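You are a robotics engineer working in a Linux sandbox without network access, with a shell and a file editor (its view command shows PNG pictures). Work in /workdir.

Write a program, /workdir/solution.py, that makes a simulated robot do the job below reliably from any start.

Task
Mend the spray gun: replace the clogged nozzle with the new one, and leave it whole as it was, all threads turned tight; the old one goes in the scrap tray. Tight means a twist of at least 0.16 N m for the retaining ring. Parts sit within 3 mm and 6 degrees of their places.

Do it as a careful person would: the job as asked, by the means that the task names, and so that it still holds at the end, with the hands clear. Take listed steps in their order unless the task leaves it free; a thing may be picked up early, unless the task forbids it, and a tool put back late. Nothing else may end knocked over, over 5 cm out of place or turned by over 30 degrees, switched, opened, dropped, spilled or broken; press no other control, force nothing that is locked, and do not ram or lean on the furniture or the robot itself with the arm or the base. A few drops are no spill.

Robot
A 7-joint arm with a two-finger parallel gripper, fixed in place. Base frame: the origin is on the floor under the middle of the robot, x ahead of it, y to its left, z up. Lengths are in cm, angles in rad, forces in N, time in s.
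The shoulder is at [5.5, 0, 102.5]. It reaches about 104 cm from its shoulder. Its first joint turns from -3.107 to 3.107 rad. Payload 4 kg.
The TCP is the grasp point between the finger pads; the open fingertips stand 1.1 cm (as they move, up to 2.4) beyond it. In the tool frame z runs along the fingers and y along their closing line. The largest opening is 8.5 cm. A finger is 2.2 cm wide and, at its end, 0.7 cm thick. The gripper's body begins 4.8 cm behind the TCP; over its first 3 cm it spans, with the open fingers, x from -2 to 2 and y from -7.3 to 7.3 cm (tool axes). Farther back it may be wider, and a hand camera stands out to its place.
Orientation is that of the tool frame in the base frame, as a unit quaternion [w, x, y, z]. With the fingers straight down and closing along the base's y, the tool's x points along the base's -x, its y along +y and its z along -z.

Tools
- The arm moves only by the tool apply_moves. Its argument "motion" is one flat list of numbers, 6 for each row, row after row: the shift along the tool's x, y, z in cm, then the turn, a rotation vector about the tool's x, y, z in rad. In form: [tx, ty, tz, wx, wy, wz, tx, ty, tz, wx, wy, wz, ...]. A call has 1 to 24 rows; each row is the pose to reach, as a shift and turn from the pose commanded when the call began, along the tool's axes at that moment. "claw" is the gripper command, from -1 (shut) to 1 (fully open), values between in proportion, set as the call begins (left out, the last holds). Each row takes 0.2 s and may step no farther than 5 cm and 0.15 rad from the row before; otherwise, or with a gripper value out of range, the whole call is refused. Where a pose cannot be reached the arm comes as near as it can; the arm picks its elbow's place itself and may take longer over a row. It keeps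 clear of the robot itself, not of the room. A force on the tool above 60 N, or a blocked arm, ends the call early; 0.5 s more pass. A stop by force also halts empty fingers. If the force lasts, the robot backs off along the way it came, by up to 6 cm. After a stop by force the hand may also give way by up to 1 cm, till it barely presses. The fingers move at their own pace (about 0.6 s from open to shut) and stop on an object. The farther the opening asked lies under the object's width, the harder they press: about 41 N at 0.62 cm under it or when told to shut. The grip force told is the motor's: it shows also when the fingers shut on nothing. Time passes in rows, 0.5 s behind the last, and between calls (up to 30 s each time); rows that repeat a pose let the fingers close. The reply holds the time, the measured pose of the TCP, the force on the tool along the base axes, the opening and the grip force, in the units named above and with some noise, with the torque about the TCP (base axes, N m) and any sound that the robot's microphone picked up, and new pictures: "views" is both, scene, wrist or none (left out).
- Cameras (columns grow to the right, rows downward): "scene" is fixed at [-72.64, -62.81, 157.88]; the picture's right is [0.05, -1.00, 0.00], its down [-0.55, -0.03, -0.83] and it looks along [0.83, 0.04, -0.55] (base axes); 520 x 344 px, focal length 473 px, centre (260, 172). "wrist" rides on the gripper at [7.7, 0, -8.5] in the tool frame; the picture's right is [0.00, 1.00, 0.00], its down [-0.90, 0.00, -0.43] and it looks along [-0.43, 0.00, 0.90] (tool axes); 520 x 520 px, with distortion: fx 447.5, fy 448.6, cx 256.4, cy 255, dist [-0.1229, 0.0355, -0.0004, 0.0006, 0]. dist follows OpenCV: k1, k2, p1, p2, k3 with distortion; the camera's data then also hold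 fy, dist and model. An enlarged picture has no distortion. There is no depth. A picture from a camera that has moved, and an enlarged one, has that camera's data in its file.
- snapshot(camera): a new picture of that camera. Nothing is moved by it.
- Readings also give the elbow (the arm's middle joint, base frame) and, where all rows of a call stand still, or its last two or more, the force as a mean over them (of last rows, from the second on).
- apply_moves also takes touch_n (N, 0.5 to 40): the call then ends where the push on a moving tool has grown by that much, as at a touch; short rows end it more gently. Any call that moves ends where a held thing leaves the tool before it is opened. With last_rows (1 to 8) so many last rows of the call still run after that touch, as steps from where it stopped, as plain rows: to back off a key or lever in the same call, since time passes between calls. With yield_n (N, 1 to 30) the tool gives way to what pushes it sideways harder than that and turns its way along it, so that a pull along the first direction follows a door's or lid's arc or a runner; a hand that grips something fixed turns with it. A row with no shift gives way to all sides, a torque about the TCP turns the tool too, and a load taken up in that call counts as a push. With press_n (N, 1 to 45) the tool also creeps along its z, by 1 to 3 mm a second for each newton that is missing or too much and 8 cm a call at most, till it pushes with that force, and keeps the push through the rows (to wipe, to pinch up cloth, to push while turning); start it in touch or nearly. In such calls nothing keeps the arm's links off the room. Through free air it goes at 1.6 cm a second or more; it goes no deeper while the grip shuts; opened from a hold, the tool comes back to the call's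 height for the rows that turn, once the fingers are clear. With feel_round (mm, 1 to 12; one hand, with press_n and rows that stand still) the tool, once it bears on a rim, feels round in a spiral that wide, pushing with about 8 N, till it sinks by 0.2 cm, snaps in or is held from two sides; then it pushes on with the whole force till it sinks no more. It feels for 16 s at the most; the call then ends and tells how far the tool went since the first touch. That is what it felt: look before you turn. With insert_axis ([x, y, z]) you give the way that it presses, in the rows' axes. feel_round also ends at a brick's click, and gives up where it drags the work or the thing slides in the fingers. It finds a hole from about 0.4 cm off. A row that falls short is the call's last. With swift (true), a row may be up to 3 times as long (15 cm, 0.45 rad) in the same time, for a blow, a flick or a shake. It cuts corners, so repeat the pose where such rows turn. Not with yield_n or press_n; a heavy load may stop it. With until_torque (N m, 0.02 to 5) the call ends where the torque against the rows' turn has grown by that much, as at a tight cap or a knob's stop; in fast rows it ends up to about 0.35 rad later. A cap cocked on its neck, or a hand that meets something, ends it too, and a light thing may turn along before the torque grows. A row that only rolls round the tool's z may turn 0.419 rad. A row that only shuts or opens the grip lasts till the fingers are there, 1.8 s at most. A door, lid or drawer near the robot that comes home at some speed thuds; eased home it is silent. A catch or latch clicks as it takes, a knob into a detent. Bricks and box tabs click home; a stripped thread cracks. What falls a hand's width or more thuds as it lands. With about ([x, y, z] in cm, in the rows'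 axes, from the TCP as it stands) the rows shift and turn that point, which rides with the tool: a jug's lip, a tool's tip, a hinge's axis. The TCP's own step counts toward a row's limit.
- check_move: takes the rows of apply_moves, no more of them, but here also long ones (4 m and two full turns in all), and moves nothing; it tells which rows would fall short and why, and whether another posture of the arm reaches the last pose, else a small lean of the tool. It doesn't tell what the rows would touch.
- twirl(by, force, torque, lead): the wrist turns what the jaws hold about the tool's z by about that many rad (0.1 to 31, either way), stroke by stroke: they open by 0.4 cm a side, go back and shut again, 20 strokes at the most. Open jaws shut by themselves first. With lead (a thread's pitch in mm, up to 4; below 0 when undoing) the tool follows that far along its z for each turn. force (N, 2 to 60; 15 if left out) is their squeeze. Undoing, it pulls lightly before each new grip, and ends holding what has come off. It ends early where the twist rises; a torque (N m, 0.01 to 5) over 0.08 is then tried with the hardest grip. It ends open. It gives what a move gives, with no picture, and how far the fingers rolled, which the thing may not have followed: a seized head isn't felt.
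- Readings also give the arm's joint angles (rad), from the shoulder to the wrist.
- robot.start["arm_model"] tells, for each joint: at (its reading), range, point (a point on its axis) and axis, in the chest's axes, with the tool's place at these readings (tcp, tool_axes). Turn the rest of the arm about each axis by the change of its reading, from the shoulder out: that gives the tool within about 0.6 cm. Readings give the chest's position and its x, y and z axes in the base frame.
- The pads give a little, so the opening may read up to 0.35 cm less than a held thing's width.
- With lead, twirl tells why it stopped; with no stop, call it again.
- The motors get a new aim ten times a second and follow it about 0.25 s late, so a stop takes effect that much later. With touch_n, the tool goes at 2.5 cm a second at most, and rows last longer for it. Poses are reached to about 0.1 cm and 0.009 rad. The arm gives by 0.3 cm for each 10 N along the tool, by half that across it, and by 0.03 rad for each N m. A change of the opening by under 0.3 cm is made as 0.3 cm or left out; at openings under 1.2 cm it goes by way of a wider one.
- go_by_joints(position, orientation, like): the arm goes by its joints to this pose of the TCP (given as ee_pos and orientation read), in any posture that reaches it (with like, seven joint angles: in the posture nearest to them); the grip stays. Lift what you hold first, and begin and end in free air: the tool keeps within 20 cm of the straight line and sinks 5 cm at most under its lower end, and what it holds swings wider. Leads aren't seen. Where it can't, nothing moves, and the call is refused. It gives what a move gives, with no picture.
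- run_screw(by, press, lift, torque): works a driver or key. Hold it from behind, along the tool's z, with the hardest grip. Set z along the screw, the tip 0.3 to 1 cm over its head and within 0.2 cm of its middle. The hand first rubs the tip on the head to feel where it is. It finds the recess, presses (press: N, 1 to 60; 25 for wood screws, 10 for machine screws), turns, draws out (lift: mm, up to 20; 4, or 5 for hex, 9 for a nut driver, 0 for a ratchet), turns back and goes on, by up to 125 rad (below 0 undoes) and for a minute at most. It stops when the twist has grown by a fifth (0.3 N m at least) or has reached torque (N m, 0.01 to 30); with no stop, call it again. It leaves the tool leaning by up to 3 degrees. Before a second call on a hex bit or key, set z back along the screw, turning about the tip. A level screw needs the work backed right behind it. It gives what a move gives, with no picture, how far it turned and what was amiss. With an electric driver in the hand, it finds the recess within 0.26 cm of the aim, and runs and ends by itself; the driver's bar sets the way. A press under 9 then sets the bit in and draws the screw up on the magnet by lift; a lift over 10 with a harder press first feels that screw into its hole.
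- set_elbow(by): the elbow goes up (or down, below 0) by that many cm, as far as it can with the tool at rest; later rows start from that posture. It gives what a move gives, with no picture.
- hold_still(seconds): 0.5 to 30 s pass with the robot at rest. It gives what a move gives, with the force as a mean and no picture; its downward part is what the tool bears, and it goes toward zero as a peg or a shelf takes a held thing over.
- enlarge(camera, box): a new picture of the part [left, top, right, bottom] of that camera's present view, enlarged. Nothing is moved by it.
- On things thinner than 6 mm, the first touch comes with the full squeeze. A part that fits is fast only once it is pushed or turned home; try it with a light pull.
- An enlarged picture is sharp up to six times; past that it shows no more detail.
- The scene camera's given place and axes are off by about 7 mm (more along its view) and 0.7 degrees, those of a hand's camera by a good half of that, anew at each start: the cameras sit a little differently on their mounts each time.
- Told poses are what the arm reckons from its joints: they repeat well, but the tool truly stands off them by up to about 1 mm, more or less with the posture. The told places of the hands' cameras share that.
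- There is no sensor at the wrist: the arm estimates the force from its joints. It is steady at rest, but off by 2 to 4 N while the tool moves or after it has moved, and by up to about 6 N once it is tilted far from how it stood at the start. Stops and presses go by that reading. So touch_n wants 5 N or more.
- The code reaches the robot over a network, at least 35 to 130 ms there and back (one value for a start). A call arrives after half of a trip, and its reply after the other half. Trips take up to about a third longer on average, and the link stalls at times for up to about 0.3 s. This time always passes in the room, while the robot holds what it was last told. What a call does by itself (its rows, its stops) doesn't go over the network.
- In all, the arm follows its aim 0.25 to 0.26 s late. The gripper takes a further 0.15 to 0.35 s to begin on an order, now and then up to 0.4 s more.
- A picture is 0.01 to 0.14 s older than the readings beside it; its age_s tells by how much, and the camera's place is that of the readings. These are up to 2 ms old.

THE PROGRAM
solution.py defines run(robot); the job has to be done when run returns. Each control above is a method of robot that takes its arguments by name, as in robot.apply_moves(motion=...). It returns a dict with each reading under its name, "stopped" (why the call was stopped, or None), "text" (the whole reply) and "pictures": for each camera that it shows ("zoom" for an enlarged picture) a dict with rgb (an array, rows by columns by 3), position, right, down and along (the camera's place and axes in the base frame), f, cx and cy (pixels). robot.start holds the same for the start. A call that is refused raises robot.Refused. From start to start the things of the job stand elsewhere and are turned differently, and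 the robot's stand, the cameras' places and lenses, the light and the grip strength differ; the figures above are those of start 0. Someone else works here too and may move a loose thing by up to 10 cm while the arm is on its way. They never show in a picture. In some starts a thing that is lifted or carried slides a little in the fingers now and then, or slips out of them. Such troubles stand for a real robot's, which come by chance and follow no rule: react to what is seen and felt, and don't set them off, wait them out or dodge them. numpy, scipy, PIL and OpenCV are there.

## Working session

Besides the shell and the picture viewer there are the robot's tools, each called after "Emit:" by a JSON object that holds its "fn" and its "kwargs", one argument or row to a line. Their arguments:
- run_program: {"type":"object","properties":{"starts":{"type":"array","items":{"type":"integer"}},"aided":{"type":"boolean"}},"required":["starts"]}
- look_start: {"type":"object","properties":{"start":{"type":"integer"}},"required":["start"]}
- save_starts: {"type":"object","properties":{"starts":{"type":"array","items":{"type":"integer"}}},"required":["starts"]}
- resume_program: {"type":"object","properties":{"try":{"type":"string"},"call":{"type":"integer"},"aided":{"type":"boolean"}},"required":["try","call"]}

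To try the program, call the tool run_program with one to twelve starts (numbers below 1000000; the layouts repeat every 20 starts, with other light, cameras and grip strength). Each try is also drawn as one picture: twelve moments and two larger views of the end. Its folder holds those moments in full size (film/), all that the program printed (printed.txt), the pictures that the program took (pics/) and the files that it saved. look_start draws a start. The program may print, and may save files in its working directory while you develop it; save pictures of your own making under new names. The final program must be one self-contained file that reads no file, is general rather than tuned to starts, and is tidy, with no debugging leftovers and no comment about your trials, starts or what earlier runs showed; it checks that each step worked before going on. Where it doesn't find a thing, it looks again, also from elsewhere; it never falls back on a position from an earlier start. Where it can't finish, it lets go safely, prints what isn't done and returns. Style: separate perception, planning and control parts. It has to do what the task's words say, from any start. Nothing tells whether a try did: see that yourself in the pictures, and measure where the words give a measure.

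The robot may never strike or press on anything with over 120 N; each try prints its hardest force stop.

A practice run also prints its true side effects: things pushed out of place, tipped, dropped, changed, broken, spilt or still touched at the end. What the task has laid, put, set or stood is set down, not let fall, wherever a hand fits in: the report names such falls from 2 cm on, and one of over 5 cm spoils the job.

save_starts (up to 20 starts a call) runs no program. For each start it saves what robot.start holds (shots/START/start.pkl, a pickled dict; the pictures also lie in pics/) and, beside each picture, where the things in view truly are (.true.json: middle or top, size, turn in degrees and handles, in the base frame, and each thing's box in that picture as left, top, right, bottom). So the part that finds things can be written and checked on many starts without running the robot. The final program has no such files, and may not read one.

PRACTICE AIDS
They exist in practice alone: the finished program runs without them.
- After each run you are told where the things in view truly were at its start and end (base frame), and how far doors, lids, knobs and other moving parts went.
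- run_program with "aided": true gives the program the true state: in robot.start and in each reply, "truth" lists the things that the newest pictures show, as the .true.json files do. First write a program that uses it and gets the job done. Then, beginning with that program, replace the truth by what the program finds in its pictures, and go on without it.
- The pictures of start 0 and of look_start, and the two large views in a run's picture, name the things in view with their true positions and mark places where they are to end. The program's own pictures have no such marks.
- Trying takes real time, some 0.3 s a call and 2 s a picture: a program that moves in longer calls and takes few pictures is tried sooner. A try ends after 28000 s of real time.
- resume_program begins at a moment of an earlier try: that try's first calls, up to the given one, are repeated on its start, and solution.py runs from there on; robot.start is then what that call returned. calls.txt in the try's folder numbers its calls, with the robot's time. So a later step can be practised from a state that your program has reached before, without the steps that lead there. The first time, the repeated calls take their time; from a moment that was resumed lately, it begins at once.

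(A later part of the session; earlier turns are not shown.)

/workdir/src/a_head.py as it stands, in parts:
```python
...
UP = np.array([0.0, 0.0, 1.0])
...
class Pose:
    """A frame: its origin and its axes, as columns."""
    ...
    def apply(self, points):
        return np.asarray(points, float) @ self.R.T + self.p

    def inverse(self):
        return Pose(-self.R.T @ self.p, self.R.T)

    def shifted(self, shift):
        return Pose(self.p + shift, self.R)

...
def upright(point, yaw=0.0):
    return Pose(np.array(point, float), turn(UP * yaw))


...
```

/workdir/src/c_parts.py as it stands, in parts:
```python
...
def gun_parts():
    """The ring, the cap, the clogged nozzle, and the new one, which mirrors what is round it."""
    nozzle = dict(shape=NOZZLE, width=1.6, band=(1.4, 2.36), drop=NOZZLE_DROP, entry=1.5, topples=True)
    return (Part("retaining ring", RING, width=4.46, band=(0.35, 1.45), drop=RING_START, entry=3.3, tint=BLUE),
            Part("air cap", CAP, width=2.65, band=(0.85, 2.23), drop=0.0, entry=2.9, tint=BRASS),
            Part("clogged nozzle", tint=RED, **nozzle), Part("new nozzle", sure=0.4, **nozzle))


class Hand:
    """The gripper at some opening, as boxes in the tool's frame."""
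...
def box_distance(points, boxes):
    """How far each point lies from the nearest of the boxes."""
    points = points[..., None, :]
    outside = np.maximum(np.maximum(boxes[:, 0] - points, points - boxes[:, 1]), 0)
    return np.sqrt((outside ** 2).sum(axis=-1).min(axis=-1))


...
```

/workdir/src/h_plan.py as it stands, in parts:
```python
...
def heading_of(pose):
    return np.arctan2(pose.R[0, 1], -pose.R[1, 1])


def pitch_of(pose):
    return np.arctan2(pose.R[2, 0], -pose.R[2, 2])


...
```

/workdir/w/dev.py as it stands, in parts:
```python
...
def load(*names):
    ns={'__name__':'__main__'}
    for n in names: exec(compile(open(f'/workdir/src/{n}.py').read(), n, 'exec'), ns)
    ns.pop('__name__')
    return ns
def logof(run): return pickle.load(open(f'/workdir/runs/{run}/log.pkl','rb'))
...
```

```bash
cd /workdir; cat src/d_view.py src/e_spot.py src/f_chart.py
```

```text
# ======================================================================================
# Perception
# ======================================================================================

class View:
    """A picture and its camera. mount is the correction to the camera's told pose."""

    def __init__(self, picture, mount=IDENTITY):
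        self.rgb = picture["rgb"]
        self.told = Pose(np.array(picture["position"], float),
                         np.column_stack([picture[k] for k in ("right", "down", "along")]))
        self.camera = self.told @ mount
        self.focal = np.array([picture["f"], picture.get("fy", picture["f"])])
        self.centre = np.array([picture["cx"], picture["cy"]]) - 0.5
        self.lens = np.array(picture.get("dist", np.zeros(5)), float)
        self.size = np.array(self.rgb.shape[1::-1])
        self._edge_maps = {}

    def _distort(self, xy):
        k1, k2, p1, p2, k3 = self.lens
        x, y = xy[..., 0], xy[..., 1]
        r2 = x * x + y * y
        radial = 1 + r2 * (k1 + r2 * (k2 + r2 * k3))
        return np.stack([x * radial + 2 * p1 * x * y + p2 * (r2 + 2 * x * x),
                         y * radial + 2 * p2 * x * y + p1 * (r2 + 2 * y * y)], axis=-1)

    def pixels(self, points):
        local = self.camera.inverse().apply(points)
        xy = np.clip(local[..., :2] / np.maximum(local[..., 2:], 1e-3), -2, 2)
        return self._distort(xy) * self.focal + self.centre

    def rays(self, pixels):
        seen = (np.asarray(pixels, float) - self.centre) / self.focal
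        xy = seen
        for _ in range(8):
            xy = xy + seen - self._distort(xy)
        return unit(np.concatenate([xy, np.ones_like(xy[..., :1])], axis=-1) @ self.camera.R.T)

    def on_plane(self, pixels, z):
        """Where the rays of these pixels meet the level plane at height z."""
        rays = self.rays(pixels)
        return self.camera.p + rays * (z - self.camera.p[2]) / np.minimum(rays[..., 2:], -1e-3)

    def scale(self, point):
        """Pixels per cm at that point."""
        return self.focal[0] / max((point - self.camera.p) @ self.camera.axis, 1.0)

    def shows(self, pixels, margin=0):
        return ((pixels >= margin) & (pixels <= self.size - 1 - margin)).all(axis=-1)

    @cached_property
    def slopes(self):
        """The colour gradient's tensor (xx, xy, yy) at each pixel, in units of the grain."""
        smooth = cv2.GaussianBlur(self.rgb.astype(np.float32), (0, 0), 1.2)
        gx, gy = (cv2.Sobel(smooth, cv2.CV_32F, dx, 1 - dx, scale=1 / 8) for dx in (1, 0))
        tensor = np.dstack([(gx * gx).sum(2), (gx * gy).sum(2), (gy * gy).sum(2)])
        grain = np.percentile(tensor[..., 0] + tensor[..., 2], 30)
        return tensor / np.clip(grain, 0.08, 0.6)

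    def edge_map(self, sector, stride):
        """The edges whose normal lies in that twelfth of a half turn, at every stride-th pixel."""
        if (sector, stride) not in self._edge_maps:
            edges = edginess(self.slopes, level(sector * np.pi / 12)[:2].astype(np.float32))
            edges = cv2.dilate(edges, np.ones((2 * (stride // 2) + 1,) * 2))
            self._edge_maps[sector, stride] = cv2.GaussianBlur(edges, (0, 0), 0.7 * stride)[::stride, ::stride]
        return self._edge_maps[sector, stride]


def sample(image, pixels):
    """The image's values at these pixels, interpolated; zero outside it."""
    pixels = np.asarray(pixels, np.float32)
    flat = pixels.reshape(-1, 2)
    rows = np.pad(flat, ((0, -len(flat) % 512), (0, 0))).reshape(-1, 512, 2)
    values = cv2.remap(image, rows, None, cv2.INTER_LINEAR).reshape(rows.size // 2, -1)[:len(flat)]
    return values.reshape(pixels.shape[:-1] + image.shape[2:])


def across(slopes, normals):
    """The squared gradient along the normals."""
    nx, ny = normals[..., 0], normals[..., 1]
    return np.maximum(slopes[..., 0] * nx * nx + 2 * slopes[..., 1] * nx * ny + slopes[..., 2] * ny * ny, 0)


def edginess(slopes, normals):
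    """From 0 to 1: how surely an edge with that normal is there."""
    strength = across(slopes, normals)
    aligned = np.maximum(3 * strength - 2 * (slopes[..., 0] + slopes[..., 2]), 0)
    return aligned / (strength + 6.0)


# ---- fitting a shape's edges to pictures ---------------------------------------------

def outline(view, shape, pose, hidden=None, spacing=0.1):
    """The shape's edges in this view: points in its own frame, pixels and normals."""
    own, tangents = shape.edges(pose.inverse().apply(view.camera.p), spacing)
    points = pose.apply(own)
    pixels = view.pixels(points)
    along = view.pixels(pose.apply(own + 0.01 * tangents)) - pixels
    keep = view.shows(pixels, 3) & (np.linalg.norm(along, axis=1) > 0.002 * view.scale(pose.p))
    if hidden is not None:
        steps = np.linspace(0.05, 5.0, 30)[:, None, None]
        keep &= ~hidden(points + steps * unit(view.camera.p - points)).any(axis=0)
    return own[keep], pixels[keep], unit(along[keep])[:, ::-1] * [1, -1]


def slide(view, shape, pose, reach, hidden=None):
    """Slides the shape, at its height, by up to reach to where it fits best: the score and the pose."""
    _, pixels, normals = outline(view, shape, pose, hidden, 0.15)
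    if len(pixels) < 10:
        return 0.0, pose
    middle = pose.apply(shape.middle)
    stride = max(1, int(view.scale(middle) / 35))
    span = int(np.ceil(reach * view.scale(middle) / stride))
    sectors = np.round(np.arctan2(normals[:, 1], normals[:, 0]) / np.pi * 12).astype(int) % 12
    total = np.zeros((2 * span + 1, 2 * span + 1), np.float32)
    for sector in np.unique(sectors):
        edges = np.pad(view.edge_map(sector, stride), span + 1)
        for u, v in np.round(pixels[sectors == sector] / stride).astype(int) + 1:
            total += edges[v:v + 2 * span + 1, u:u + 2 * span + 1]
    v, u = np.unravel_index(total.argmax(), total.shape)
    there = view.on_plane(view.pixels(middle) + (np.array([u, v]) - span) * stride, middle[2])
    return float(total[v, u]) / len(pixels), pose.shifted(there - middle)


def nearest_edges(view, pixels, normals, reach):
    """For each outline point, the picture's best edge along its normal: its pixel and its weight."""
    steps = np.arange(-np.ceil(reach), np.ceil(reach) + 0.1, 0.5)
    slopes = sample(view.slopes, pixels[:, None] + steps[:, None] * normals[:, None])
    strength = np.sqrt(across(slopes, normals[:, None]))
    sure = edginess(slopes, normals[:, None])
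    left, middle, right = strength[:, :-2], strength[:, 1:-1], strength[:, 2:]
    merit = ((middle >= left) & (middle > right)) * sure[:, 1:-1] * middle ** 0.25
    merit *= np.exp(-(steps[1:-1] / reach) ** 2)
    pick = np.arange(len(pixels)), merit.argmax(axis=1)
    bend = np.minimum(left[pick] - 2 * middle[pick] + right[pick], -1e-6)
    offset = steps[1:-1][pick[1]] + np.clip(0.25 * (left[pick] - right[pick]) / bend, -0.25, 0.25)
    return pixels + offset[:, None] * normals, np.where(merit[pick] > 0, sure[:, 1:-1][pick], 0.0)


def refine(views, shape, pose, spread, axes=np.eye(3), hidden=None):
    """Moves the shape till its edges fall on the pictures' edges: the support and the pose.

    spread is how far the pose may be off: the shifts along the axes, then the turns about them.
    """
    middle, spread = pose.apply(shape.middle), np.array(spread, float)

    def moved(x):
        return pose.turned(axes @ x[3:], middle).shifted(axes @ x[:3])

    def misses(x, matches):
        parts, now = [x / spread], moved(x)
        for view, own, normals, slack, found, weight in matches:
            miss = ((view.pixels(now.apply(own)) - found) * normals).sum(axis=1) * 3 / slack
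            parts.append(weight * np.sign(miss) * np.sqrt(np.log1p(miss ** 2)))
        return np.concatenate(parts)

    x = np.zeros(6)
    for reach in (0.15, 0.1, 0.06, 0.04):
        matches = []
        for view in views:
            own, pixels, normals = outline(view, shape, moved(x), hidden)
            if len(own) < 10:
                return 0.0, pose
            slack = max(reach * view.scale(middle), 2.0)
            matches.append((view, own, normals, slack, *nearest_edges(view, pixels, normals, slack)))
        x = least_squares(misses, x, x_scale=spread, max_nfev=12, args=(matches,)).x
    return float(np.mean([support(view, shape, moved(x), hidden) for view in views])), moved(x)


def support(view, shape, pose, hidden=None):
    """The share of the shape's edges that the picture bears out."""
    _, pixels, normals = outline(view, shape, pose, hidden)
    if len(pixels) < 10:
        return 0.0
    slack = max(0.03 * view.scale(pose.p), 1.2)
    found, weight = nearest_edges(view, pixels, normals, slack + 1)
    return float(np.mean(weight * (np.linalg.norm(found - pixels, axis=1) < slack)))


def best_fit(view, shape, poses, reach, spread, axes=np.eye(3), hidden=None, keep=2):
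    """The best fit that is to be had from one of these poses: the support and the pose."""
    slid = sorted((slide(view, shape, pose, reach, hidden) for pose in poses), key=lambda fit: -fit[0])
    fits = [refine([view], shape, slide(view, shape, pose, 0.3, hidden)[1], spread, axes, hidden)
            for _, pose in slid[:keep]]
    return max(fits, key=lambda fit: fit[0])


# ---- spotting things by their colour -------------------------------------------------

def tinted(rgb, tint, saturation=0.45):
    """Which pixels have that tint."""
    hue, strength, value = np.moveaxis(cv2.cvtColor(rgb.astype(np.float32) / 255, cv2.COLOR_RGB2HSV), -1, 0)
    return (abs(wrap(hue - tint[0], 360)) < tint[1]) & (strength > saturation) & (value > 0.1)


def patches(mask, least):
    """The connected patches of at least that many pixels, each as an array of (column, row)."""
    labels, _ = ndimage.label(mask)
    found = [np.column_stack(where[::-1]) for where in ndimage.value_indices(labels, ignore_value=0).values()]
    return [patch for patch in found if len(patch) >= least]


def gun_guesses(view):
    """Where the gun's head may be, the likeliest first: brass within blue, with the mat round it."""
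    blue, green = tinted(view.rgb, BLUE), tinted(view.rgb, GREEN, 0.25)
    rows, columns = np.indices(blue.shape)
    guesses = []
    for patch in patches(tinted(view.rgb, BRASS, 0.55), 20):
        middle = patch.mean(axis=0)
        scale = np.sqrt(len(patch) / 4.5)
        away = np.hypot(columns - middle[0], rows - middle[1]) / scale
        merit = min(blue[away < 3.2].mean(), 0.25) * (green[(away > 4) & (away < 13)].mean() + 0.05)
        if merit > 0.01:
            ray = view.rays(middle)
            guesses.append((merit, view.camera.p + ray * view.focal[0] / scale / (ray @ view.camera.axis)))
    return [point for _, point in sorted(guesses, key=lambda guess: -guess[0])]


# ---- the bench from above ------------------------------------------------------------

def disc(radius):
    rows, columns = np.indices((2 * int(radius) + 1,) * 2) - int(radius)
    return (np.hypot(rows, columns) <= radius).astype(np.uint8)


def bare_mat(view):
    """Which pixels show the mat's green, in light or in shadow."""
    smooth = cv2.GaussianBlur(view.rgb, (0, 0), 1.0)
    green = tinted(smooth, GREEN, 0.25)
    purity = np.log(smooth + 8.0) @ [-0.7, 1.0, -0.3]
    return green & (purity > 0.65 * np.median(purity[green])) if green.any() else green


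def tray_red(view):
    return tinted(view.rgb, RED)


def broad(mask, side):
    """The part of the mask that squares with this side fit into."""
    covered = np.zeros(mask.shape, bool)
    offsets = np.moveaxis(np.indices((2 * int(side) + 1,) * 2) - int(side), 0, -1)
    for angle in np.arange(6) * np.pi / 12:
        square = (abs(offsets @ turn(UP * angle)[:2, :2]).max(axis=-1) <= side / 2).astype(np.uint8)
        covered |= cv2.morphologyEx(mask.astype(np.uint8), cv2.MORPH_OPEN, square) > 0
    return covered


def specks(view, z):
    """The middles, as pixels, of small things on a mat at height z."""
    scale = view.focal[0] / (view.camera.p[2] - z)
    other = ~bare_mat(view)
    near_broad = cv2.dilate(broad(other, 2.2 * scale).astype(np.uint8), disc(0.25 * scale)) > 0
    small = other & ~near_broad
    joined = cv2.dilate(small.astype(np.uint8), disc(0.4 * scale)) > 0
    middles = []
    for patch in patches(joined, 1):
        core = patch[small[patch[:, 1], patch[:, 0]]]
        if 0.04 < len(core) / scale ** 2 < 6 and np.ptp(core, axis=0).max() < 4.5 * scale:
            middles.append(core.mean(axis=0))
    return middles


class Chart:
    """What lies where round a point on the mat, as these views from above show it; front points to the robot's side."""
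    CELL, REACH = 0.25, 48.0
    TRAY_HEIGHT, TRAY_FLOOR = 3.0, 0.4

    def __init__(self, views, centre, front):
        steps = np.arange(-self.REACH, self.REACH, self.CELL)
        self.cells = centre + np.stack(np.meshgrid(steps, steps, [0.0]), axis=-1)[:, :, 0]
        self.mat = self._seen(views, bare_mat, 0.0)
        forward = (self.cells - centre) @ front
        abreast = self.mat & (abs((self.cells - centre) @ np.cross(front, UP)) < 15)
        self.bench = forward < (np.percentile(forward[abreast], 99) if abreast.any() else np.inf)
        self.tray = self._nearest_tray(self._seen(views, tray_red, self.TRAY_HEIGHT),
                                       self._seen(views, bare_mat, self.TRAY_HEIGHT), centre)

    def _seen(self, views, classify, height):
        """The cells that, at this height above the mat, belong to a class in any of the views."""
        seen = np.zeros(self.cells.shape[:2], bool)
        for view in views:
            seen |= sample(classify(view).astype(np.float32), view.pixels(self.cells + height * UP)) > 0.5
        return seen

    def _nearest_tray(self, red, mat, centre):
        solid = broad(ndimage.binary_fill_holes(red & ~mat), 5.0 / self.CELL)
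        tray = np.zeros_like(solid)
        found = patches(solid, 60 / self.CELL ** 2)
        if found:
            columns, rows = min(found, key=lambda patch: np.linalg.norm(
                self.cells[patch[:, 1], patch[:, 0]].mean(axis=0) - centre)).T
            tray[rows, columns] = True
        return tray

    def depth(self, mask):
        """How far within the mask each cell lies."""
        return ndimage.distance_transform_edt(mask) * self.CELL

    @cached_property
    def obstacles(self):
        """Points on a roof that covers the bigger things: the broader a thing, the taller it may be."""
        things = broad(~self.mat & self.bench, 2.2 / self.CELL)
        near_tray = self.depth(~self.tray) < 1.0
        height = np.minimum(1.5 + 2.2 * self.depth(things & ~near_tray), 28.0)
        height[self.tray] = np.where(self.depth(self.tray) < 1.2, self.TRAY_HEIGHT, self.TRAY_FLOOR)[self.tray]
        thinned = np.zeros_like(things)
        thinned[::2, ::2] = True
        chosen = (things & ~near_tray | self.tray) & thinned
        return self.cells[chosen] + height[chosen, None] * UP
```

```bash
cd /workdir; cat src/g_eyes.py; cat w/tail.py w/x_topple.py; cat w/brief.py w/tr.py; ls runs | tail -20
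```

```text
# ---- looking with the robot's cameras ------------------------------------------------

class Eyes:
    """Takes pictures from where the arm stands and measures the parts in them."""

    def __init__(self, robot, arm):
        self.robot, self.arm = robot, arm
        self.mount = IDENTITY    # the correction to the wrist camera's told pose
        self.mat = None          # the mat's height
        self._lens = View(robot.start["pictures"]["wrist"])
        self._fixing = arm.pose.inverse() @ self._lens.told

    def look(self, camera="wrist"):
        picture = self.robot.snapshot(camera=camera)["pictures"][camera]
        return View(picture, self.mount if camera == "wrist" else IDENTITY)

    def zoom(self, point, radius, scene=None):
        """An enlarged picture of the ball round that point: by the wrist camera, or within the scene view."""
        self._lens.camera = self.arm.pose @ self._fixing @ self.mount
        view = scene or self._lens
        half = np.clip(radius * view.scale(point), 20, view.size.min() / 2 - 1)
        middle = np.clip(view.pixels(point), half, view.size - half)
        box = [int(edge) for edge in (*(middle - half), *(middle + half))]
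        picture = self.robot.enlarge(camera="scene" if scene else "wrist", box=box)["pictures"]["zoom"]
        return View(picture, IDENTITY if scene else self.mount)

    def behind_fingers(self):
        to_tool, fingers = self.arm.pose.inverse(), Hand(self.arm.opening).fingers
        return lambda points: box_distance(to_tool.apply(points), fingers) == 0

    def gun_in_sight(self, camera):
        """The gun's rough pose, or None if this camera doesn't show it."""
        view = self.look(camera)
        for guess in gun_guesses(view)[:3]:
            close = self.zoom(guess, 5.5, view if camera == "scene" else None)
            eye = close.camera.p
            poses = [upright(eye + (guess - eye) * stretch - 2 * UP, yaw)
                     for stretch in np.geomspace(0.78, 1.28, 11) for yaw in np.arange(4) * np.pi / 4]
            quality, pose = best_fit(close, HEAD, poses, 1.5, [5, 5, 5, 0.001, 0.001, 0.5])
            if quality > SURE:
                return pose
        return None

    def sight_head(self, gun):
        """A close view of the gun's head and the pose that this view alone gives it, or None."""
        view = self.zoom(gun.apply(HEAD.middle), 4.2)
        poses = [gun.shifted(rise * UP) for rise in (-1.0, -0.5, 0.0, 0.5, 1.0)]
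        quality, pose = best_fit(view, HEAD, poses, 1.8, [1, 1, 1, 0.001, 0.001, 0.1], hidden=self.behind_fingers())
        return (view, pose) if quality > SURE else None

    def calibrate(self, sightings):
        """Finds how the camera sits, so that all sightings of the head agree; returns the gun's pose."""
        marks = [(view.told, view.camera.inverse().apply(pose.apply(HEAD.middle))) for view, pose in sightings]

        def places(x):
            return np.array([(told @ Pose(x[:3], turn(x[3:]))).apply(mark) for told, mark in marks])

        def misses(x):
            return np.r_[x / [0.3, 0.3, 0.3, 0.005, 0.005, 0.005], (places(x) - places(x).mean(axis=0)).ravel() / 0.04]

        x = least_squares(misses, np.zeros(6)).x
        self.mount = Pose(x[:3], turn(x[3:]))
        views = [view for view, _ in sightings]
        for view in views:
            view.camera = view.told @ self.mount
        gun = upright(places(x).mean(axis=0) - HEAD.middle, sightings[-1][1].yaw)
        gun = refine(views, HEAD, gun, [0.1, 0.1, 0.1, 0.001, 0.001, 0.1])[1]
        self.mat = gun.p[2] - NECK_HEIGHT
        return upright(gun.p, gun.yaw)

    def locate(self, part, expected, reach):
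        """The part's pose, if it is within reach of the expected one or has fallen near there; else None."""
        shape, hidden = part.shape, self.behind_fingers()
        middle = expected.apply(shape.middle)
        view = self.zoom(middle, shape.radius + reach + 0.8 + 1.5 * part.upset)
        yaws = expected.yaw + (np.arange(-3, 4) * np.pi / 7 if shape.horn else np.zeros(1))
        spin = 0.3 if shape.horn else 0.001

        def fit(poses, sway, slip, keep):
            return best_fit(view, shape, poses, reach + part.upset, [0.3, 0.3, slip, sway, sway, max(spin, 10 * sway)],
                            hidden=hidden, keep=keep)

        def sighted(z):
            return view.on_plane(view.pixels(middle), z)

        fits = []
        if expected.tilt < 0.01:
            quality, pose = fit([upright(expected.p, yaw) for yaw in yaws], 0.005, 0.03, 2)
            fits.append((quality, upright(pose.p, pose.yaw)))
        if part.upset and part.topples:
            quality, pose = fit(tipped(shape, sighted(self.mat + shape.radius), np.pi / 2, 36), 0.02, 0.03, 4)
            fits.append((quality + 0.35 * stands_out(view, shape, pose) - 0.1, pose))
            quality, pose = fit(tipped(shape, sighted(max(middle[2], self.mat + 1.4)), np.pi / 2, 36), 0.1, 0.4, 4)
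            fits.append((quality - 0.12, pose))
        if part.upset and middle[2] > self.mat + NECK_HEIGHT / 2:
            quality, pose = fit([pose for rise in (-0.4, 0.3, 1.0, 1.7) for lean, count in ((0.0, 1), (0.22, 6))
                                 for pose in tipped(shape, sighted(middle[2] + rise), lean, count, yaws)], 0.15, 0.5, 6)
            fits.append((quality - 0.05, pose))
        quality, pose = max(fits, key=lambda found: found[0], default=(0.0, None))
        return pose if quality > part.sure else None

    def in_hand(self, part, held):
        """The held part's pose in the tool's frame, or None; held is where it was before."""
        shape, tool = part.shape, self.arm.pose
        expected = tool @ held
        middle = expected.apply(shape.middle)
        view, hidden = self.zoom(middle, shape.radius + 1.8), self.behind_fingers()
        spread = [0.3, 0.03, 0.3, 0.01, 0.1, 0.1 if shape.horn else 0.001]
        poses = [expected.turned(tool.R[:, 1] * pitch, middle).shifted(tool.axis * sunk)
                 for pitch in (0, -0.15, 0.15, -0.3, 0.3) for sunk in (0, -0.4, 0.4, 0.8)]
        quality, pose = best_fit(view, shape, poses, 1.0, spread, tool.R, hidden, keep=3)
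        return tool.inverse() @ pose if quality > part.sure else None

    def ground_is(self, kind, spot, radius, boxes):
        """Whether what can be seen of the ground round the spot, past these boxes in the tool's frame, is of that kind."""
        view, points = self.look(), post(spot, radius, 0.0)
        sight = points + np.linspace(0, 0.8, 30)[:, None, None] * (view.camera.p - points)
        pixels = view.pixels(points[(box_distance(self.arm.pose.inverse().apply(sight), boxes) > 0.2).all(axis=0)])
        seen = sample(kind(view).astype(np.float32), pixels[view.shows(pixels)]) if len(pixels) else []
        return len(seen) < 10 or np.mean(seen) > 0.8


def tipped(shape, middle, lean, count, yaws=(0.0,)):
    """The shape's poses with its middle there, tipped by lean in that many directions."""
    return [upright(middle - shape.middle, yaw).turned(lean * level(2 * np.pi * k / count), middle)
            for k in range(count) for yaw in yaws]


def stands_out(view, shape, pose):
    """From 0 to 1: how clearly the view shows something along the shape's axis, with the mat on both sides."""
    spine = pose.apply(np.linspace(0.1, 0.9, 12)[:, None] * shape.height * UP)
    side = (shape.radius + 0.3) * unit(np.cross(pose.axis, view.camera.p - pose.p))
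    mat = bare_mat(view).astype(np.float32)
    return (1 - sample(mat, view.pixels(spine)).mean()) * sample(mat, view.pixels([spine + side, spine - side])).mean()


def part_guesses(view, part, z):
    """Where the part may be on or near a mat at height z, going by its colour; the likeliest first."""
    if part.tint is None:
        coloured = cv2.dilate((tinted(view.rgb, BRASS) | tinted(view.rgb, BLUE)).astype(np.float32), disc(5))
        return [view.on_plane(pixel, z + 2.0) for pixel in specks(view, z) if not sample(coloured, pixel)]
    scale = view.focal[0] / (view.camera.p[2] - z)
    mat = bare_mat(view)
    rows, columns = np.indices(mat.shape)
    guesses = []
    mask = cv2.morphologyEx(tinted(view.rgb, part.tint).astype(np.uint8), cv2.MORPH_CLOSE, disc(0.3 * scale))
    for patch in patches(mask, 0.15 * (part.width * scale) ** 2):
        if np.ptp(patch, axis=0).max() < 8 * scale:
            middle = patch.mean(axis=0)
            about = mat[np.hypot(columns - middle[0], rows - middle[1]) < 7 * scale].mean()
            guesses.append((about, view.on_plane(middle, z + 1.5)))
    return [point for about, point in sorted(guesses, key=lambda guess: -guess[0]) if about > 0.1]


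# ---- development logging (not in the final program)
import pickle as _pk, traceback as _tb, sys as _sys
_LOG=[]; _TXT=open('trace.txt','w')
def _say(*a): print(*a,file=_TXT,flush=True)
class _Logged:
    def __init__(s, robot):
        s._r = robot; s.start = robot.start; s.Refused = robot.Refused; _LOG.append(('start', {}, robot.start)); s.n=0
    def __getattr__(s, name):
        f = getattr(s._r, name)
        def g(**kw):
            r = f(**kw); s.n+=1
            fr=_sys._getframe(1); st=[]
            while fr is not None:
                if isinstance(fr.f_locals.get('self'),(Job,Eyes)) and not fr.f_code.co_name.startswith(('<','_')): st.append(fr.f_code.co_name)
                fr=fr.f_back
            tag='/'.join(st[::-1])
            _LOG.append((name, dict(kw, tag=tag), r))
            _say(s.n, f"t={r.get('time','')}", tag, name, len(kw.get('motion',[]))//6 or '', {k:(round(v,2) if isinstance(v,float) else v) for k,v in kw.items() if k!='motion'} or '', r.get('ee_pos'), r.get('ft_force'), r.get('moment',[0,0,0])[2], r.get('grip_width'), r.get('finger_force'), r['stopped'] or '',
                 [(k,r[k]) for k in r if k not in ('stopped', 'text', 'time', 'ee_pos', 'orientation', 'ft_force', 'mean force', 'moment', 'grip_width', 'finger_force', 'joint angles', 'elbow', 'chest position', 'chest axes','truth','pictures',"joints allow a turn about the tool's z of")] or '')
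            for t in r.get('truth',[]) if r.get('pictures') else []:
                if t['name'] in ('retaining ring','air cap','clogged nozzle','new nozzle') and 'centre' in t: _say('        truth',t['name'],t['centre'],t['yaw'],t['tilt'])
            return r
        return g
def _fmt(p): return f"p={np.round(p.p,2).tolist()} axis={np.round(p.axis,3).tolist()} yaw={np.degrees(p.yaw):.1f}"
_bf=best_fit
def best_fit(view, shape, *a, **k):
    q,p=_bf(view,shape,*a,**k)
    _say('     FIT',[n for n,v in globals().items() if v is shape][:1],round(q,2),_fmt(p))
    _LOG.append(('fit',dict(tag='fit',camera=(view.camera.p,view.camera.R),shape=[n for n,v in globals().items() if v is shape][:1],q=q,pose=(p.p,p.R)),{}))
    return q,p
_ih=Eyes.in_hand
def _in_hand(self,part,held):
    h=_ih(self,part,held)
    if h is not None:
        c=held.inverse()@h; _say('     HELD',part.name,_fmt(h),'change',np.round(h.p-held.p,2).tolist(),round(np.degrees(c.tilt),1),round(np.degrees(c.yaw),1))
    return h
Eyes.in_hand=_in_hand
_cal=Eyes.calibrate
def _calibrate(self,s):
    g=_cal(self,s); _say('     GUN',_fmt(g),'mount',np.round(self.mount.p,2)); return g
Eyes.calibrate=_calibrate
_lo=Job.lower
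def _lower(self,*a,**k):
    h=_lo(self,*a,**k); _say('     LOWER',self.load.name,round(h,2)); return h
Job.lower=_lower
_run=run
def run(robot):
    try: _run(_Logged(robot))
    except Exception: print(_tb.format_exc()[-700:])
    finally: _pk.dump(_LOG,open('log.pkl','wb'))
_tr=Job.tighten_ring
def _tighten(self):
    ok=_tr(self); T=[l[2]['moment'][2] for l in _LOG[-2:]]; _say('     TIGHT',ok,round(T[0]-T[1],2),round(self.gun.p[2]-self.ring.pose.p[2],2)); return ok
Job.tighten_ring=_tighten
_gi=Eyes.ground_is
def _ground(self,*a):
    ok=_gi(self,*a); _say('     GROUND',ok); return ok
Eyes.ground_is=_ground
def _scenario(robot):
    job=Job(robot); job.find_gun(); job.survey(job.new)
    rng=np.random.default_rng(int(abs(job.gun.p[0])*100)+1)
    job.carry(job.new,lambda:None)
    for k in range(4):
        arm=job.arm
        h=job.reach.bearing(arm.pose.p)+rng.uniform(-2,2)
        pose=Pose(arm.aim.p,pointing(h,rng.choice([-0.3,0.3])))
        try:
            if job.reach.allows(pose): job.travel(pose)
            arm.move(arm.aim.shifted(-1.2*UP)); arm.open_to(3.0); arm.open_to(0.9)
        except Trouble as e: print('real',e)
        _say('#### DROPPED',k); t=arm.reading['time']
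        try:
            job.back_off(); job.survey()
            job.carry(job.new,lambda:job.measure_only())
            print(k,'ok',round(arm.reading['time']-t),np.round(job.held.axis,2))
        except Trouble as e:
            print(k,'failed',e); break
    job.let_go()
def _m(self): self.held=self.eyes.in_hand(self.load,self.held) or self.held
Job.measure_only=_m
_run=_scenario
Job.TRIES=3
import sys,re,glob,os
for run in sys.argv[1:]:
  for f in sorted(glob.glob(f'/workdir/runs/{run}/trace.txt')):
    out=[]; gun=None; last=None
    for l in open(f):
        w=l.split()
        if not w: continue
        if w[0].isdigit(): last=w
        if w[0]=='GUN': gun=eval(re.search(r'p=(\[.*?\])',l)[1])
        if w[0]=='FIT' and float(w[2])<0.6: out.append(f'{w[1][2]}?{w[2]}@{last[0]}')
        if w[0]=='FIT' and gun and ('fit/locate' in last[2] or 'head_is' in last[2]):
            p=eval(re.search(r'p=(\[.*?\])',l)[1])
            out.append(f"{w[1][2]}({p[0]-gun[0]:+.2f},{p[1]-gun[1]:+.2f}"+(f",{w[-1][4:]})" if w[1][2]!='N' else ')'))
        if w[0]=='HELD':
            c=eval(re.search(r'change (\[.*?\])',l)[1])
            if max(map(abs,c))>0.2 or float(w[-2])>3: out.append(f'slid-{w[1][:3]}')
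        if w[0]=='LOWER' and abs(float(w[-1]))>0.2: out.append(f'{w[1][:3]}:{w[-1]}')
        if w[0]=='TIGHT': out.append(f'T{w[2]}' if w[1]=='True' or float(w[2])>0.15 else 't')
        if w[0]=='GROUND' and w[1]!='True': out.append(f'GROUND@{last[0]}')
        if 'held thing left' in l: out.append(f'DROP@{w[0]}')
        if 'out of reach' in l: out.append(f'REACH@{w[0]}')
        if 'stopped in row' in l and 'lower' not in l and 'turn_ring' not in l and 'held thing' not in l: out.append(f'STOP@{w[0]}')
    T=open(f).read()
    print(f.split('/')[-2],' '.join(out),'| looks',T.count('survey/look'),'calls',last[0])
"""tr.py run first last [name]: short trace"""
import sys,re
run,a,b=sys.argv[1],int(sys.argv[2]),int(sys.argv[3]); name=sys.argv[4] if len(sys.argv)>4 else 'new nozzle'
n=0
for l in open(f'/workdir/runs/{run}/trace.txt'):
    w=l.split()
    if w and w[0].isdigit():
        n=int(w[0])
        if a<=n<=b and 'settle' not in l:
            if 'enlarge' in l or 'snapshot' in l: print(n,w[2].split('/',1)[-1][-30:])
            else:
                rest=l[l.index('apply_moves')+12:].rstrip()
                if 'travel' in w[2] and 'stopped' not in l: continue
                print(n,'/'.join(w[2].split('/')[-2:]),rest[:170])
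    elif a<=n<=b and (w[0]!='truth' or name in l): print('  ',' '.join(w)[:130])
014_start16
014_start4
014_start5
014_start6
014_start8
014_start9
015_start0
015_start19
015_start3
015_start6
016_start3
017_start0
017_start3
018_start0
018_start3
019_start0
019_start3
020_start0
020_start3
020_start6
```

```bash
cd /workdir; grep -n "DROPPED" runs/020_start0/trace.txt; cat runs/020_start0/printed.txt; awk '/DROPPED 3/{f=1} f' runs/020_start0/trace.txt | grep -v settle | cut -c1-230 | head -120
```

```text
111:#### DROPPED 0
289:#### DROPPED 1
422:#### DROPPED 2
585:#### DROPPED 3
Mishap: the new nozzle slipped out of the fingers.
0 ok 164 [ 0.12 -0.01 -0.99]
1 ok 118 [-0.14  0.02 -0.99]
2 ok 126 [-0.15  0.01 -0.99]
Mishap: the fingers missed the new nozzle.
Mishap: the fingers missed the new nozzle.
Mishap: the fingers missed the new nozzle.
3 failed the new nozzle could not be brought to its place
#### DROPPED 3
282 t=502.9 back_off apply_moves 1 {'claw': -0.3} [23.2, -55.36, 81.18] [-0.4, 0.5, 1.2] -0.03 2.96 0.0  
283 t=505.7 back_off apply_moves 11 {'touch_n': 20} [23.24, -55.38, 85.71] [1.0, 1.1, -0.1] 0.09 2.96 0.0  
284 t=507.5 survey apply_moves 1 {'claw': 1.0} [23.15, -55.42, 85.65] [0.9, 1.1, 0.2] 0.03 8.53 0.0  
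285 t=508.5 survey/overlook/travel apply_moves 2  [23.18, -55.38, 87.75] [-0.2, 0.1, 1.5] -0.07 8.53 0.1  
286 t=512.7 survey/overlook/travel apply_moves 18  [37.87, -49.28, 102.02] [0.0, 0.1, 1.1] 0.0 8.53 0.2  
287 t= survey/look snapshot  {'camera': 'wrist'} None None 0 None None  [('taken', '')]
        truth new nozzle [24.5, -55.1, 74.8] 109.0 90
        truth air cap [30.4, -61.5, 84.4] -135.0 0
        truth retaining ring [30.4, -61.5, 82.5] -135.0 0
        truth clogged nozzle [30.4, -61.5, 83.2] -135.0 0
288 t=514.6 survey/overlook/travel apply_moves 6  [28.02, -59.2, 101.88] [1.3, 1.1, 1.0] -0.11 8.53 0.0  
289 t= survey/look snapshot  {'camera': 'wrist'} None None 0 None None  [('taken', '')]
        truth new nozzle [24.5, -55.1, 74.8] 109.0 90
        truth air cap [30.4, -61.5, 84.4] -135.0 0
        truth retaining ring [30.4, -61.5, 82.5] -135.0 0
        truth clogged nozzle [30.4, -61.5, 83.2] -135.0 0
290 t=516.5 survey/overlook/travel apply_moves 6  [18.12, -69.11, 101.93] [0.4, 0.7, 3.3] -0.09 8.53 0.0  
291 t= survey/look snapshot  {'camera': 'wrist'} None None 0 None None  [('taken', '')]
        truth new nozzle [24.5, -55.1, 74.8] 109.0 90
        truth air cap [30.4, -61.5, 84.4] -135.0 0
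        truth retaining ring [30.4, -61.5, 82.5] -135.0 0
292 t=518.9 carry/take/pick apply_moves 1 {'claw': -0.29} [18.14, -69.1, 101.94] [0.5, 0.6, 3.1] -0.1 3.03 0.0  
293 t=523.5 carry/take/pick/travel apply_moves 20  [21.51, -58.62, 86.87] [0.5, 0.0, 1.7] 0.09 3.03 0.1  
294 t=525.7 carry/take/pick/travel apply_moves 7  [22.51, -55.42, 82.38] [1.3, 0.4, -0.1] -0.04 3.03 0.2  
295 t= carry/take/pick/locate/zoom enlarge  {'camera': 'wrist', 'box': [118, 138, 373, 393]} None None 0 None None  [('1.99 times; it has an f, cx and cy of its own', '')]
        truth new nozzle [24.5, -55.1, 74.8] 109.0 90
        truth air cap [30.4, -61.5, 84.4] -135.0 0
        truth retaining ring [30.4, -61.5, 82.5] -135.0 0
     FIT ['NOZZLE'] 0.16 p=[23.17, -55.26, 74.0] axis=[0.002, -0.001, 1.0] yaw=-151.3
     FIT ['NOZZLE'] 0.53 p=[22.79, -55.59, 74.78] axis=[0.951, 0.308, 0.013] yaw=-70.1
     FIT ['NOZZLE'] 0.45 p=[22.28, -55.41, 75.6] axis=[0.943, 0.331, -0.029] yaw=-78.9
296 t=529.3 carry/take/pick apply_moves 1 {'claw': -0.29} [22.51, -55.43, 82.37] [1.4, 0.6, 0.1] -0.04 3.03 0.0  
297 t=533.2 carry/take/pick/travel apply_moves 15  [25.64, -54.72, 89.04] [0.9, 1.8, 2.9] 0.36 3.03 0.1  
298 t=534.6 carry/take/pick/travel apply_moves 4  [25.55, -54.65, 81.02] [2.7, 3.2, 5.4] 0.33 3.03 0.1  
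299 t= carry/take/pick/locate/zoom enlarge  {'camera': 'wrist', 'box': [120, 269, 369, 518]} None None 0 None None  [('1.98 times; it has an f, cx and cy of its own', '')]
        truth new nozzle [24.5, -55.1, 74.8] 109.0 90
        truth air cap [30.4, -61.5, 84.4] -135.0 0
        truth retaining ring [30.4, -61.5, 82.5] -135.0 0
     FIT ['NOZZLE'] 0.44 p=[22.86, -55.65, 74.84] axis=[0.937, 0.349, -0.009] yaw=-71.0
     FIT ['NOZZLE'] 0.51 p=[22.9, -55.76, 75.02] axis=[0.943, 0.331, -0.042] yaw=-76.7
300 t=538.1 carry/take/pick apply_moves 2  [25.65, -54.73, 81.15] [1.4, 2.3, 5.3] 0.3 3.03 0.1  
301 t=539.7 carry/take/pick apply_moves 11 {'touch_n': 7.0} [25.72, -54.77, 79.89] [1.7, 3.1, 5.7] 0.37 3.03 0.0 stopped in row 5: the force on the tool changed by as much as was asked; the commanded pose now lies on the row's lin
302 t=540.7 carry/take/pick/rise apply_moves 2  [25.7, -54.74, 80.17] [1.9, 1.8, 5.2] 0.29 3.03 0.2  
303 t=541.9 carry/back_off apply_moves 1 {'claw': 0.21} [25.37, -54.54, 80.23] [-2.8, 7.7, 7.6] 0.42 5.07 0.1  
304 t=544.6 carry/back_off apply_moves 11 {'touch_n': 20} [25.66, -54.77, 84.62] [0.8, 2.4, 2.7] 0.39 5.17 0.0  
305 t=545.8 carry/survey apply_moves 1 {'claw': 1.0} [25.67, -54.77, 84.63] [1.1, 2.2, 3.7] 0.39 8.53 0.0  
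306 t=548.2 carry/survey/overlook/travel set_elbow  {'by': 8.44} [25.67, -54.8, 84.62] [1.9, 0.9, 4.3] 0.29 8.53 0.0  
307 t=549.5 carry/survey/overlook/travel apply_moves 3  [25.68, -54.74, 88.64] [1.5, 3.3, 3.5] 0.37 8.53 0.0  
308 t=554.1 carry/survey/overlook/travel apply_moves 20  [37.85, -49.13, 102.01] [-0.3, 0.3, 1.0] -0.06 8.53 0.1  
309 t= carry/survey/look snapshot  {'camera': 'wrist'} None None 0 None None  [('taken', '')]
        truth new nozzle [24.5, -55.1, 74.8] 109.0 90
        truth air cap [30.4, -61.6, 84.4] -137.0 0
        truth retaining ring [30.4, -61.5, 82.5] -135.0 0
310 t=556.0 carry/survey/overlook/travel apply_moves 6  [27.94, -59.11, 101.95] [1.1, 0.4, 0.7] -0.14 8.53 0.0  
311 t= carry/survey/look snapshot  {'camera': 'wrist'} None None 0 None None  [('taken', '')]
        truth new nozzle [24.5, -55.1, 74.8] 109.0 90
        truth air cap [30.4, -61.6, 84.4] -137.0 0
        truth retaining ring [30.4, -61.5, 82.5] -135.0 0
        truth clogged nozzle [30.4, -61.6, 83.2] -136.0 0
312 t=557.8 carry/survey/overlook/travel apply_moves 6  [18.12, -68.98, 102.0] [0.5, 0.8, 1.7] 0.1 8.53 0.1  
313 t= carry/survey/look snapshot  {'camera': 'wrist'} None None 0 None None  [('taken', '')]
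        truth new nozzle [24.5, -55.1, 74.8] 109.0 90
        truth air cap [30.4, -61.6, 84.4] -137.0 0
        truth retaining ring [30.4, -61.5, 82.5] -135.0 0
        truth clogged nozzle [30.4, -61.6, 83.2] -136.0 0
314 t=559.9 carry/take/pick apply_moves 1 {'claw': -0.29} [18.11, -68.96, 102.05] [0.2, 0.6, 1.9] 0.12 3.03 0.0  
315 t=564.7 carry/take/pick/travel apply_moves 20  [25.59, -54.59, 89.06] [2.2, 3.2, 2.2] 0.41 3.03 0.0  
316 t=566.0 carry/take/pick/travel apply_moves 4  [25.56, -54.55, 81.12] [1.2, 1.7, 2.9] 0.26 3.03 0.0  
317 t= carry/take/pick/locate/zoom enlarge  {'camera': 'wrist', 'box': [120, 271, 367, 518]} None None 0 None None  [('1.99 times; it has an f, cx and cy of its own', '')]
        truth new nozzle [24.5, -55.1, 74.8] 109.0 90
        truth air cap [30.4, -61.6, 84.4] -137.0 0
        truth retaining ring [30.4, -61.5, 82.5] -135.0 0
        truth clogged nozzle [30.4, -61.6, 83.2] -136.0 0
     FIT ['NOZZLE'] 0.46 p=[22.93, -55.8, 74.84] axis=[0.92, 0.393, -0.01] yaw=-68.4
     FIT ['NOZZLE'] 0.43 p=[22.93, -55.78, 75.09] axis=[0.938, 0.344, -0.051] yaw=-76.3
318 t=569.4 carry/take/pick apply_moves 2  [25.61, -54.73, 81.13] [1.0, 2.2, 3.1] 0.31 3.03 0.1  
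319 t=571.0 carry/take/pick apply_moves 11 {'touch_n': 7.0} [25.67, -54.74, 79.67] [1.0, 0.7, 2.1] 0.21 3.03 0.0 stopped in row 5: the force on the tool changed by as much as was asked; the commanded pose now lies on the row's lin
320 t=572.0 carry/take/pick/rise apply_moves 2  [25.63, -54.72, 79.91] [1.1, 1.2, 2.2] 0.28 3.03 0.0  
321 t=573.2 carry/back_off apply_moves 1 {'claw': 0.21} [25.21, -54.35, 79.93] [-5.6, 11.2, 5.4] 0.52 5.0 0.2  
322 t=576.0 carry/back_off apply_moves 11 {'touch_n': 20} [25.7, -54.73, 84.41] [2.4, 2.0, 3.0] 0.24 5.13 0.1  
323 t=577.4 carry/survey apply_moves 1 {'claw': 1.0} [25.7, -54.73, 84.41] [2.3, 2.0, 3.1] 0.25 8.53 0.1  
324 t=578.6 carry/survey/overlook/travel apply_moves 3  [25.66, -54.75, 88.41] [2.2, 2.9, 4.2] 0.38 8.53 0.0  
325 t=583.2 carry/survey/overlook/travel apply_moves 20  [37.83, -49.28, 101.98] [0.0, -0.6, 1.4] 0.04 8.53 0.2  
326 t= carry/survey/look snapshot  {'camera': 'wrist'} None None 0 None None  [('taken', '')]
        truth new nozzle [24.5, -55.1, 74.8] 109.0 90
        truth air cap [30.4, -61.6, 84.4] -137.0 0
        truth retaining ring [30.4, -61.5, 82.5] -135.0 0
327 t=585.2 carry/survey/overlook/travel apply_moves 6  [27.98, -59.19, 101.93] [0.7, 1.8, -1.0] -0.11 8.53 0.0  
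328 t= carry/survey/look snapshot  {'camera': 'wrist'} None None 0 None None  [('taken', '')]
        truth new nozzle [24.5, -55.1, 74.8] 109.0 90
        truth air cap [30.4, -61.6, 84.4] -137.0 0
        truth retaining ring [30.4, -61.5, 82.5] -135.0 0
        truth clogged nozzle [30.4, -61.6, 83.2] -136.0 0
329 t=587.1 carry/survey/overlook/travel apply_moves 6  [18.14, -69.13, 101.91] [1.3, 1.1, 0.1] -0.1 8.53 0.0  
330 t= carry/survey/look snapshot  {'camera': 'wrist'} None None 0 None None  [('taken', '')]
        truth new nozzle [24.5, -55.1, 74.8] 109.0 90
        truth air cap [30.4, -61.6, 84.4] -137.0 0
        truth retaining ring [30.4, -61.5, 82.5] -135.0 0
        truth clogged nozzle [30.4, -61.6, 83.2] -136.0 0
331 t=588.9 carry/take/pick apply_moves 1 {'claw': -0.29} [18.15, -69.14, 101.9] [1.2, 1.0, 0.2] -0.09 3.03 0.0  
332 t=593.6 carry/take/pick/travel apply_moves 20  [25.64, -54.63, 87.02] [0.8, 2.0, 3.8] 0.33 3.03 0.1  
333 t=595.0 carry/take/pick/travel apply_moves 4  [25.63, -54.69, 81.04] [2.1, 3.2, 3.3] 0.52 3.03 0.1  
334 t= carry/take/pick/locate/zoom enlarge  {'camera': 'wrist', 'box': [122, 269, 370, 518]} None None 0 None None  [('1.98 times; it has an f, cx and cy of its own', '')]
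        truth new nozzle [24.5, -55.1, 74.8] 109.0 90
        truth air cap [30.4, -61.6, 84.4] -137.0 0
        truth retaining ring [30.4, -61.5, 82.5] -135.0 0
        truth clogged nozzle [30.4, -61.6, 83.2] -136.0 0
     FIT ['NOZZLE'] 0.42 p=[22.87, -55.68, 74.81] axis=[0.935, 0.355, -0.004] yaw=-69.7
     FIT ['NOZZLE'] 0.42 p=[22.88, -55.68, 74.88] axis=[0.935, 0.356, -0.006] yaw=-69.9
335 t=598.2 carry/take/pick apply_moves 2  [25.59, -54.52, 81.04] [1.1, 2.3, 3.3] 0.38 3.03 0.0  
336 t=600.8 carry/take/pick apply_moves 11 {'touch_n': 7.0} [25.67, -54.39, 77.4] [0.9, 3.9, 4.6] 0.43 3.03 0.0 stopped in row 10: the force on the tool changed by as much as was asked; the commanded pose now lies on the row's lin
337 t=601.8 carry/take/pick/rise apply_moves 2  [25.56, -54.48, 77.71] [2.0, 3.4, 2.8] 0.39 3.03 0.0  
338 t=603.0 let_go/back_off apply_moves 1 {'claw': 0.21} [24.98, -54.01, 77.41] [-3.5, 13.5, 1.5] 0.39 5.0 0.1  
339 t=605.8 let_go/back_off apply_moves 11 {'touch_n': 20} [25.59, -54.58, 82.3] [2.7, 2.0, 3.0] 0.15 5.13 0.1  
340 t=610.4 let_go apply_moves 20 {'touch_n': 20} [25.61, -54.58, 91.27] [0.6, 1.3, 3.9] 0.19 5.13 0.0  
```

```bash
cd /workdir; cat w/dev.py; cat w/fits.py; ls runs/020_start0 runs/020_start0/film | head -40
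```

```text
import sys, pickle, glob, numpy as np, cv2
sys.path.insert(0,'/workdir/w')
def load(*names):
    ns={'__name__':'__main__'}
    for n in names: exec(compile(open(f'/workdir/src/{n}.py').read(), n, 'exec'), ns)
    ns.pop('__name__')
    return ns
def logof(run): return pickle.load(open(f'/workdir/runs/{run}/log.pkl','rb'))
def truth(rep,name):
    for t in rep.get('truth',[]):
        if t['name']==name and 'centre' in t: return t
def grid(ims, cols, size, out):
    rows=(len(ims)+cols-1)//cols
    W=np.zeros((rows*size,cols*size,3),np.uint8)
    for i,im in enumerate(ims):
        if im.ndim==2: im=np.dstack([im]*3)
        k=size/max(im.shape[:2]); im=cv2.resize(im,(int(im.shape[1]*k),int(im.shape[0]*k)),interpolation=cv2.INTER_AREA)
        W[(i//cols)*size:(i//cols)*size+im.shape[0],(i%cols)*size:(i%cols)*size+im.shape[1]]=im
    cv2.imwrite(out,W[...,::-1])
def dots(im, uv, col=(255,255,0), r=1):
    for u,v in uv:
        if np.isfinite(u) and abs(u)<5000 and abs(v)<5000: cv2.circle(im,(int(round(u*8)),int(round(v*8))),int(r*8),col,-1,cv2.LINE_AA,3)
    return im

import json
def pic(run,name):
    d=json.load(open(f'/workdir/runs/{run}/pics/{name}.json')); d={k:np.array(v) if isinstance(v,list) else v for k,v in d.items()}
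    d['rgb']=cv2.imread(f'/workdir/runs/{run}/pics/{name}.png')[...,::-1].copy(); return d
np.set_printoptions(suppress=True,linewidth=200)
"""fits.py run shape|all [call numbers]: draws the logged fits on their pictures"""
from dev import *
globals().update(load('a_head','b_shape','c_parts','d_view'))
run=sys.argv[1]; want=[int(a) for a in sys.argv[2:]]
L=logof(run); ims=[]; n=-1
for name,kw,rep in L:
    if name!='fit':
        n+=1
        if rep.get('pictures',{}).get('zoom'): picture,at=rep['pictures']['zoom'],n
    elif at in want:
        v=View(picture); v.camera=Pose(*kw['camera']); im=v.rgb.copy()
        dots(im,outline(v,globals()[kw['shape'][0]],Pose(*kw['pose']))[1],r=0.8)
        cv2.putText(im,f"{at} {kw['q']:.2f}",(5,20),0,0.7,(255,255,0),2); ims.append(im)
grid(ims,min(len(ims),3),520,'/workdir/w/m.png')
runs/020_start0:
calls.txt
film
film.png
log.pkl
pics
printed.txt
solution.py
trace.txt

runs/020_start0/film:
00_0s.png
01_24s.png
02_62s.png
03_88s.png
04_112s.png
05_140s.png
06_202s.png
07_251s.png
08_315s.png
09_393s.png
10_545s.png
11_610s.png
```

```bash
cd /workdir/w; cat > t12.py <<'E'
from dev import *
globals().update(load('a_head','b_shape','c_parts','d_view','e_spot','f_chart','g_eyes','h_plan'))
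L=[l for l in logof('020_start0') if l[0]!='fit']
def tool(r):
    w,x,y,z=r['orientation']; return Pose(np.array(r['ee_pos']),Rotation.from_quat([x,y,z,w]).as_matrix())
gun=upright([30.4,-61.5,82.6],np.radians(-135))
ring,cap,old,new=gun_parts()
pts=np.concatenate([gun.shifted(-.93*UP).apply(ring.hull),gun.apply(cap.hull)])
for n in (298,301,303,319,321,336,338):
    r=L[n][2]; T=tool(r)
    b=Hand(r['grip_width']).boxes
    loc=T.inverse().apply(pts); d=box_distance(loc,b)
    print(n,np.round(T.p,1),round(heading_of(T),2),round(pitch_of(T),2),r['grip_width'],'min',d.min().round(2),'at',loc[d.argmin()].round(1), 'y range',loc[:,1].min().round(1),loc[:,1].max().round(1), r['joint angles'])
E
python3 t12.py
```

```text
298 [ 25.6 -54.6  81. ] -2.83 0.87 3.03 min 0.0 at [-1.1 -7.  -4.9] y range -10.2 -5.8 [-0.435, 1.344, 1.073, 1.103, -0.204, 1.255, -1.723]
301 [ 25.7 -54.8  79.9] -2.82 0.87 3.03 min 0.0 at [-0.5 -5.7 -3.4] y range -10.1 -5.6 [-0.438, 1.36, 1.066, 1.098, -0.213, 1.243, -1.737]
303 [ 25.4 -54.5  80.2] -2.83 0.87 5.07 min 0.0 at [-1.3 -6.2 -3.7] y range -10.4 -5.9 [-0.435, 1.354, 1.068, 1.112, -0.209, 1.241, -1.735]
319 [ 25.7 -54.7  79.7] -2.79 0.87 3.03 min 0.0 at [-0.3 -7.1 -5.1] y range -10.2 -5.8 [-0.546, 1.223, 0.674, 1.134, 0.208, 1.187, -1.981]
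321 [ 25.2 -54.4  79.9] -2.79 0.87 5.0 min 0.0 at [-0.6 -7.2 -5. ] y range -10.7 -6.3 [-0.541, 1.213, 0.677, 1.161, 0.209, 1.176, -1.984]
336 [ 25.7 -54.4  77.4] -2.73 0.87 3.03 min 0.0 at [ 1.1 -7.2 -5.3] y range -10.6 -6.2 [-0.429, 1.323, 0.923, 1.203, -0.066, 1.084, -1.801]
338 [ 25.  -54.   77.4] -2.73 0.87 5.0 min 0.0 at [ 1.2 -7.1 -5.2] y range -11.2 -6.8 [-0.421, 1.318, 0.925, 1.236, -0.063, 1.063, -1.799]
```

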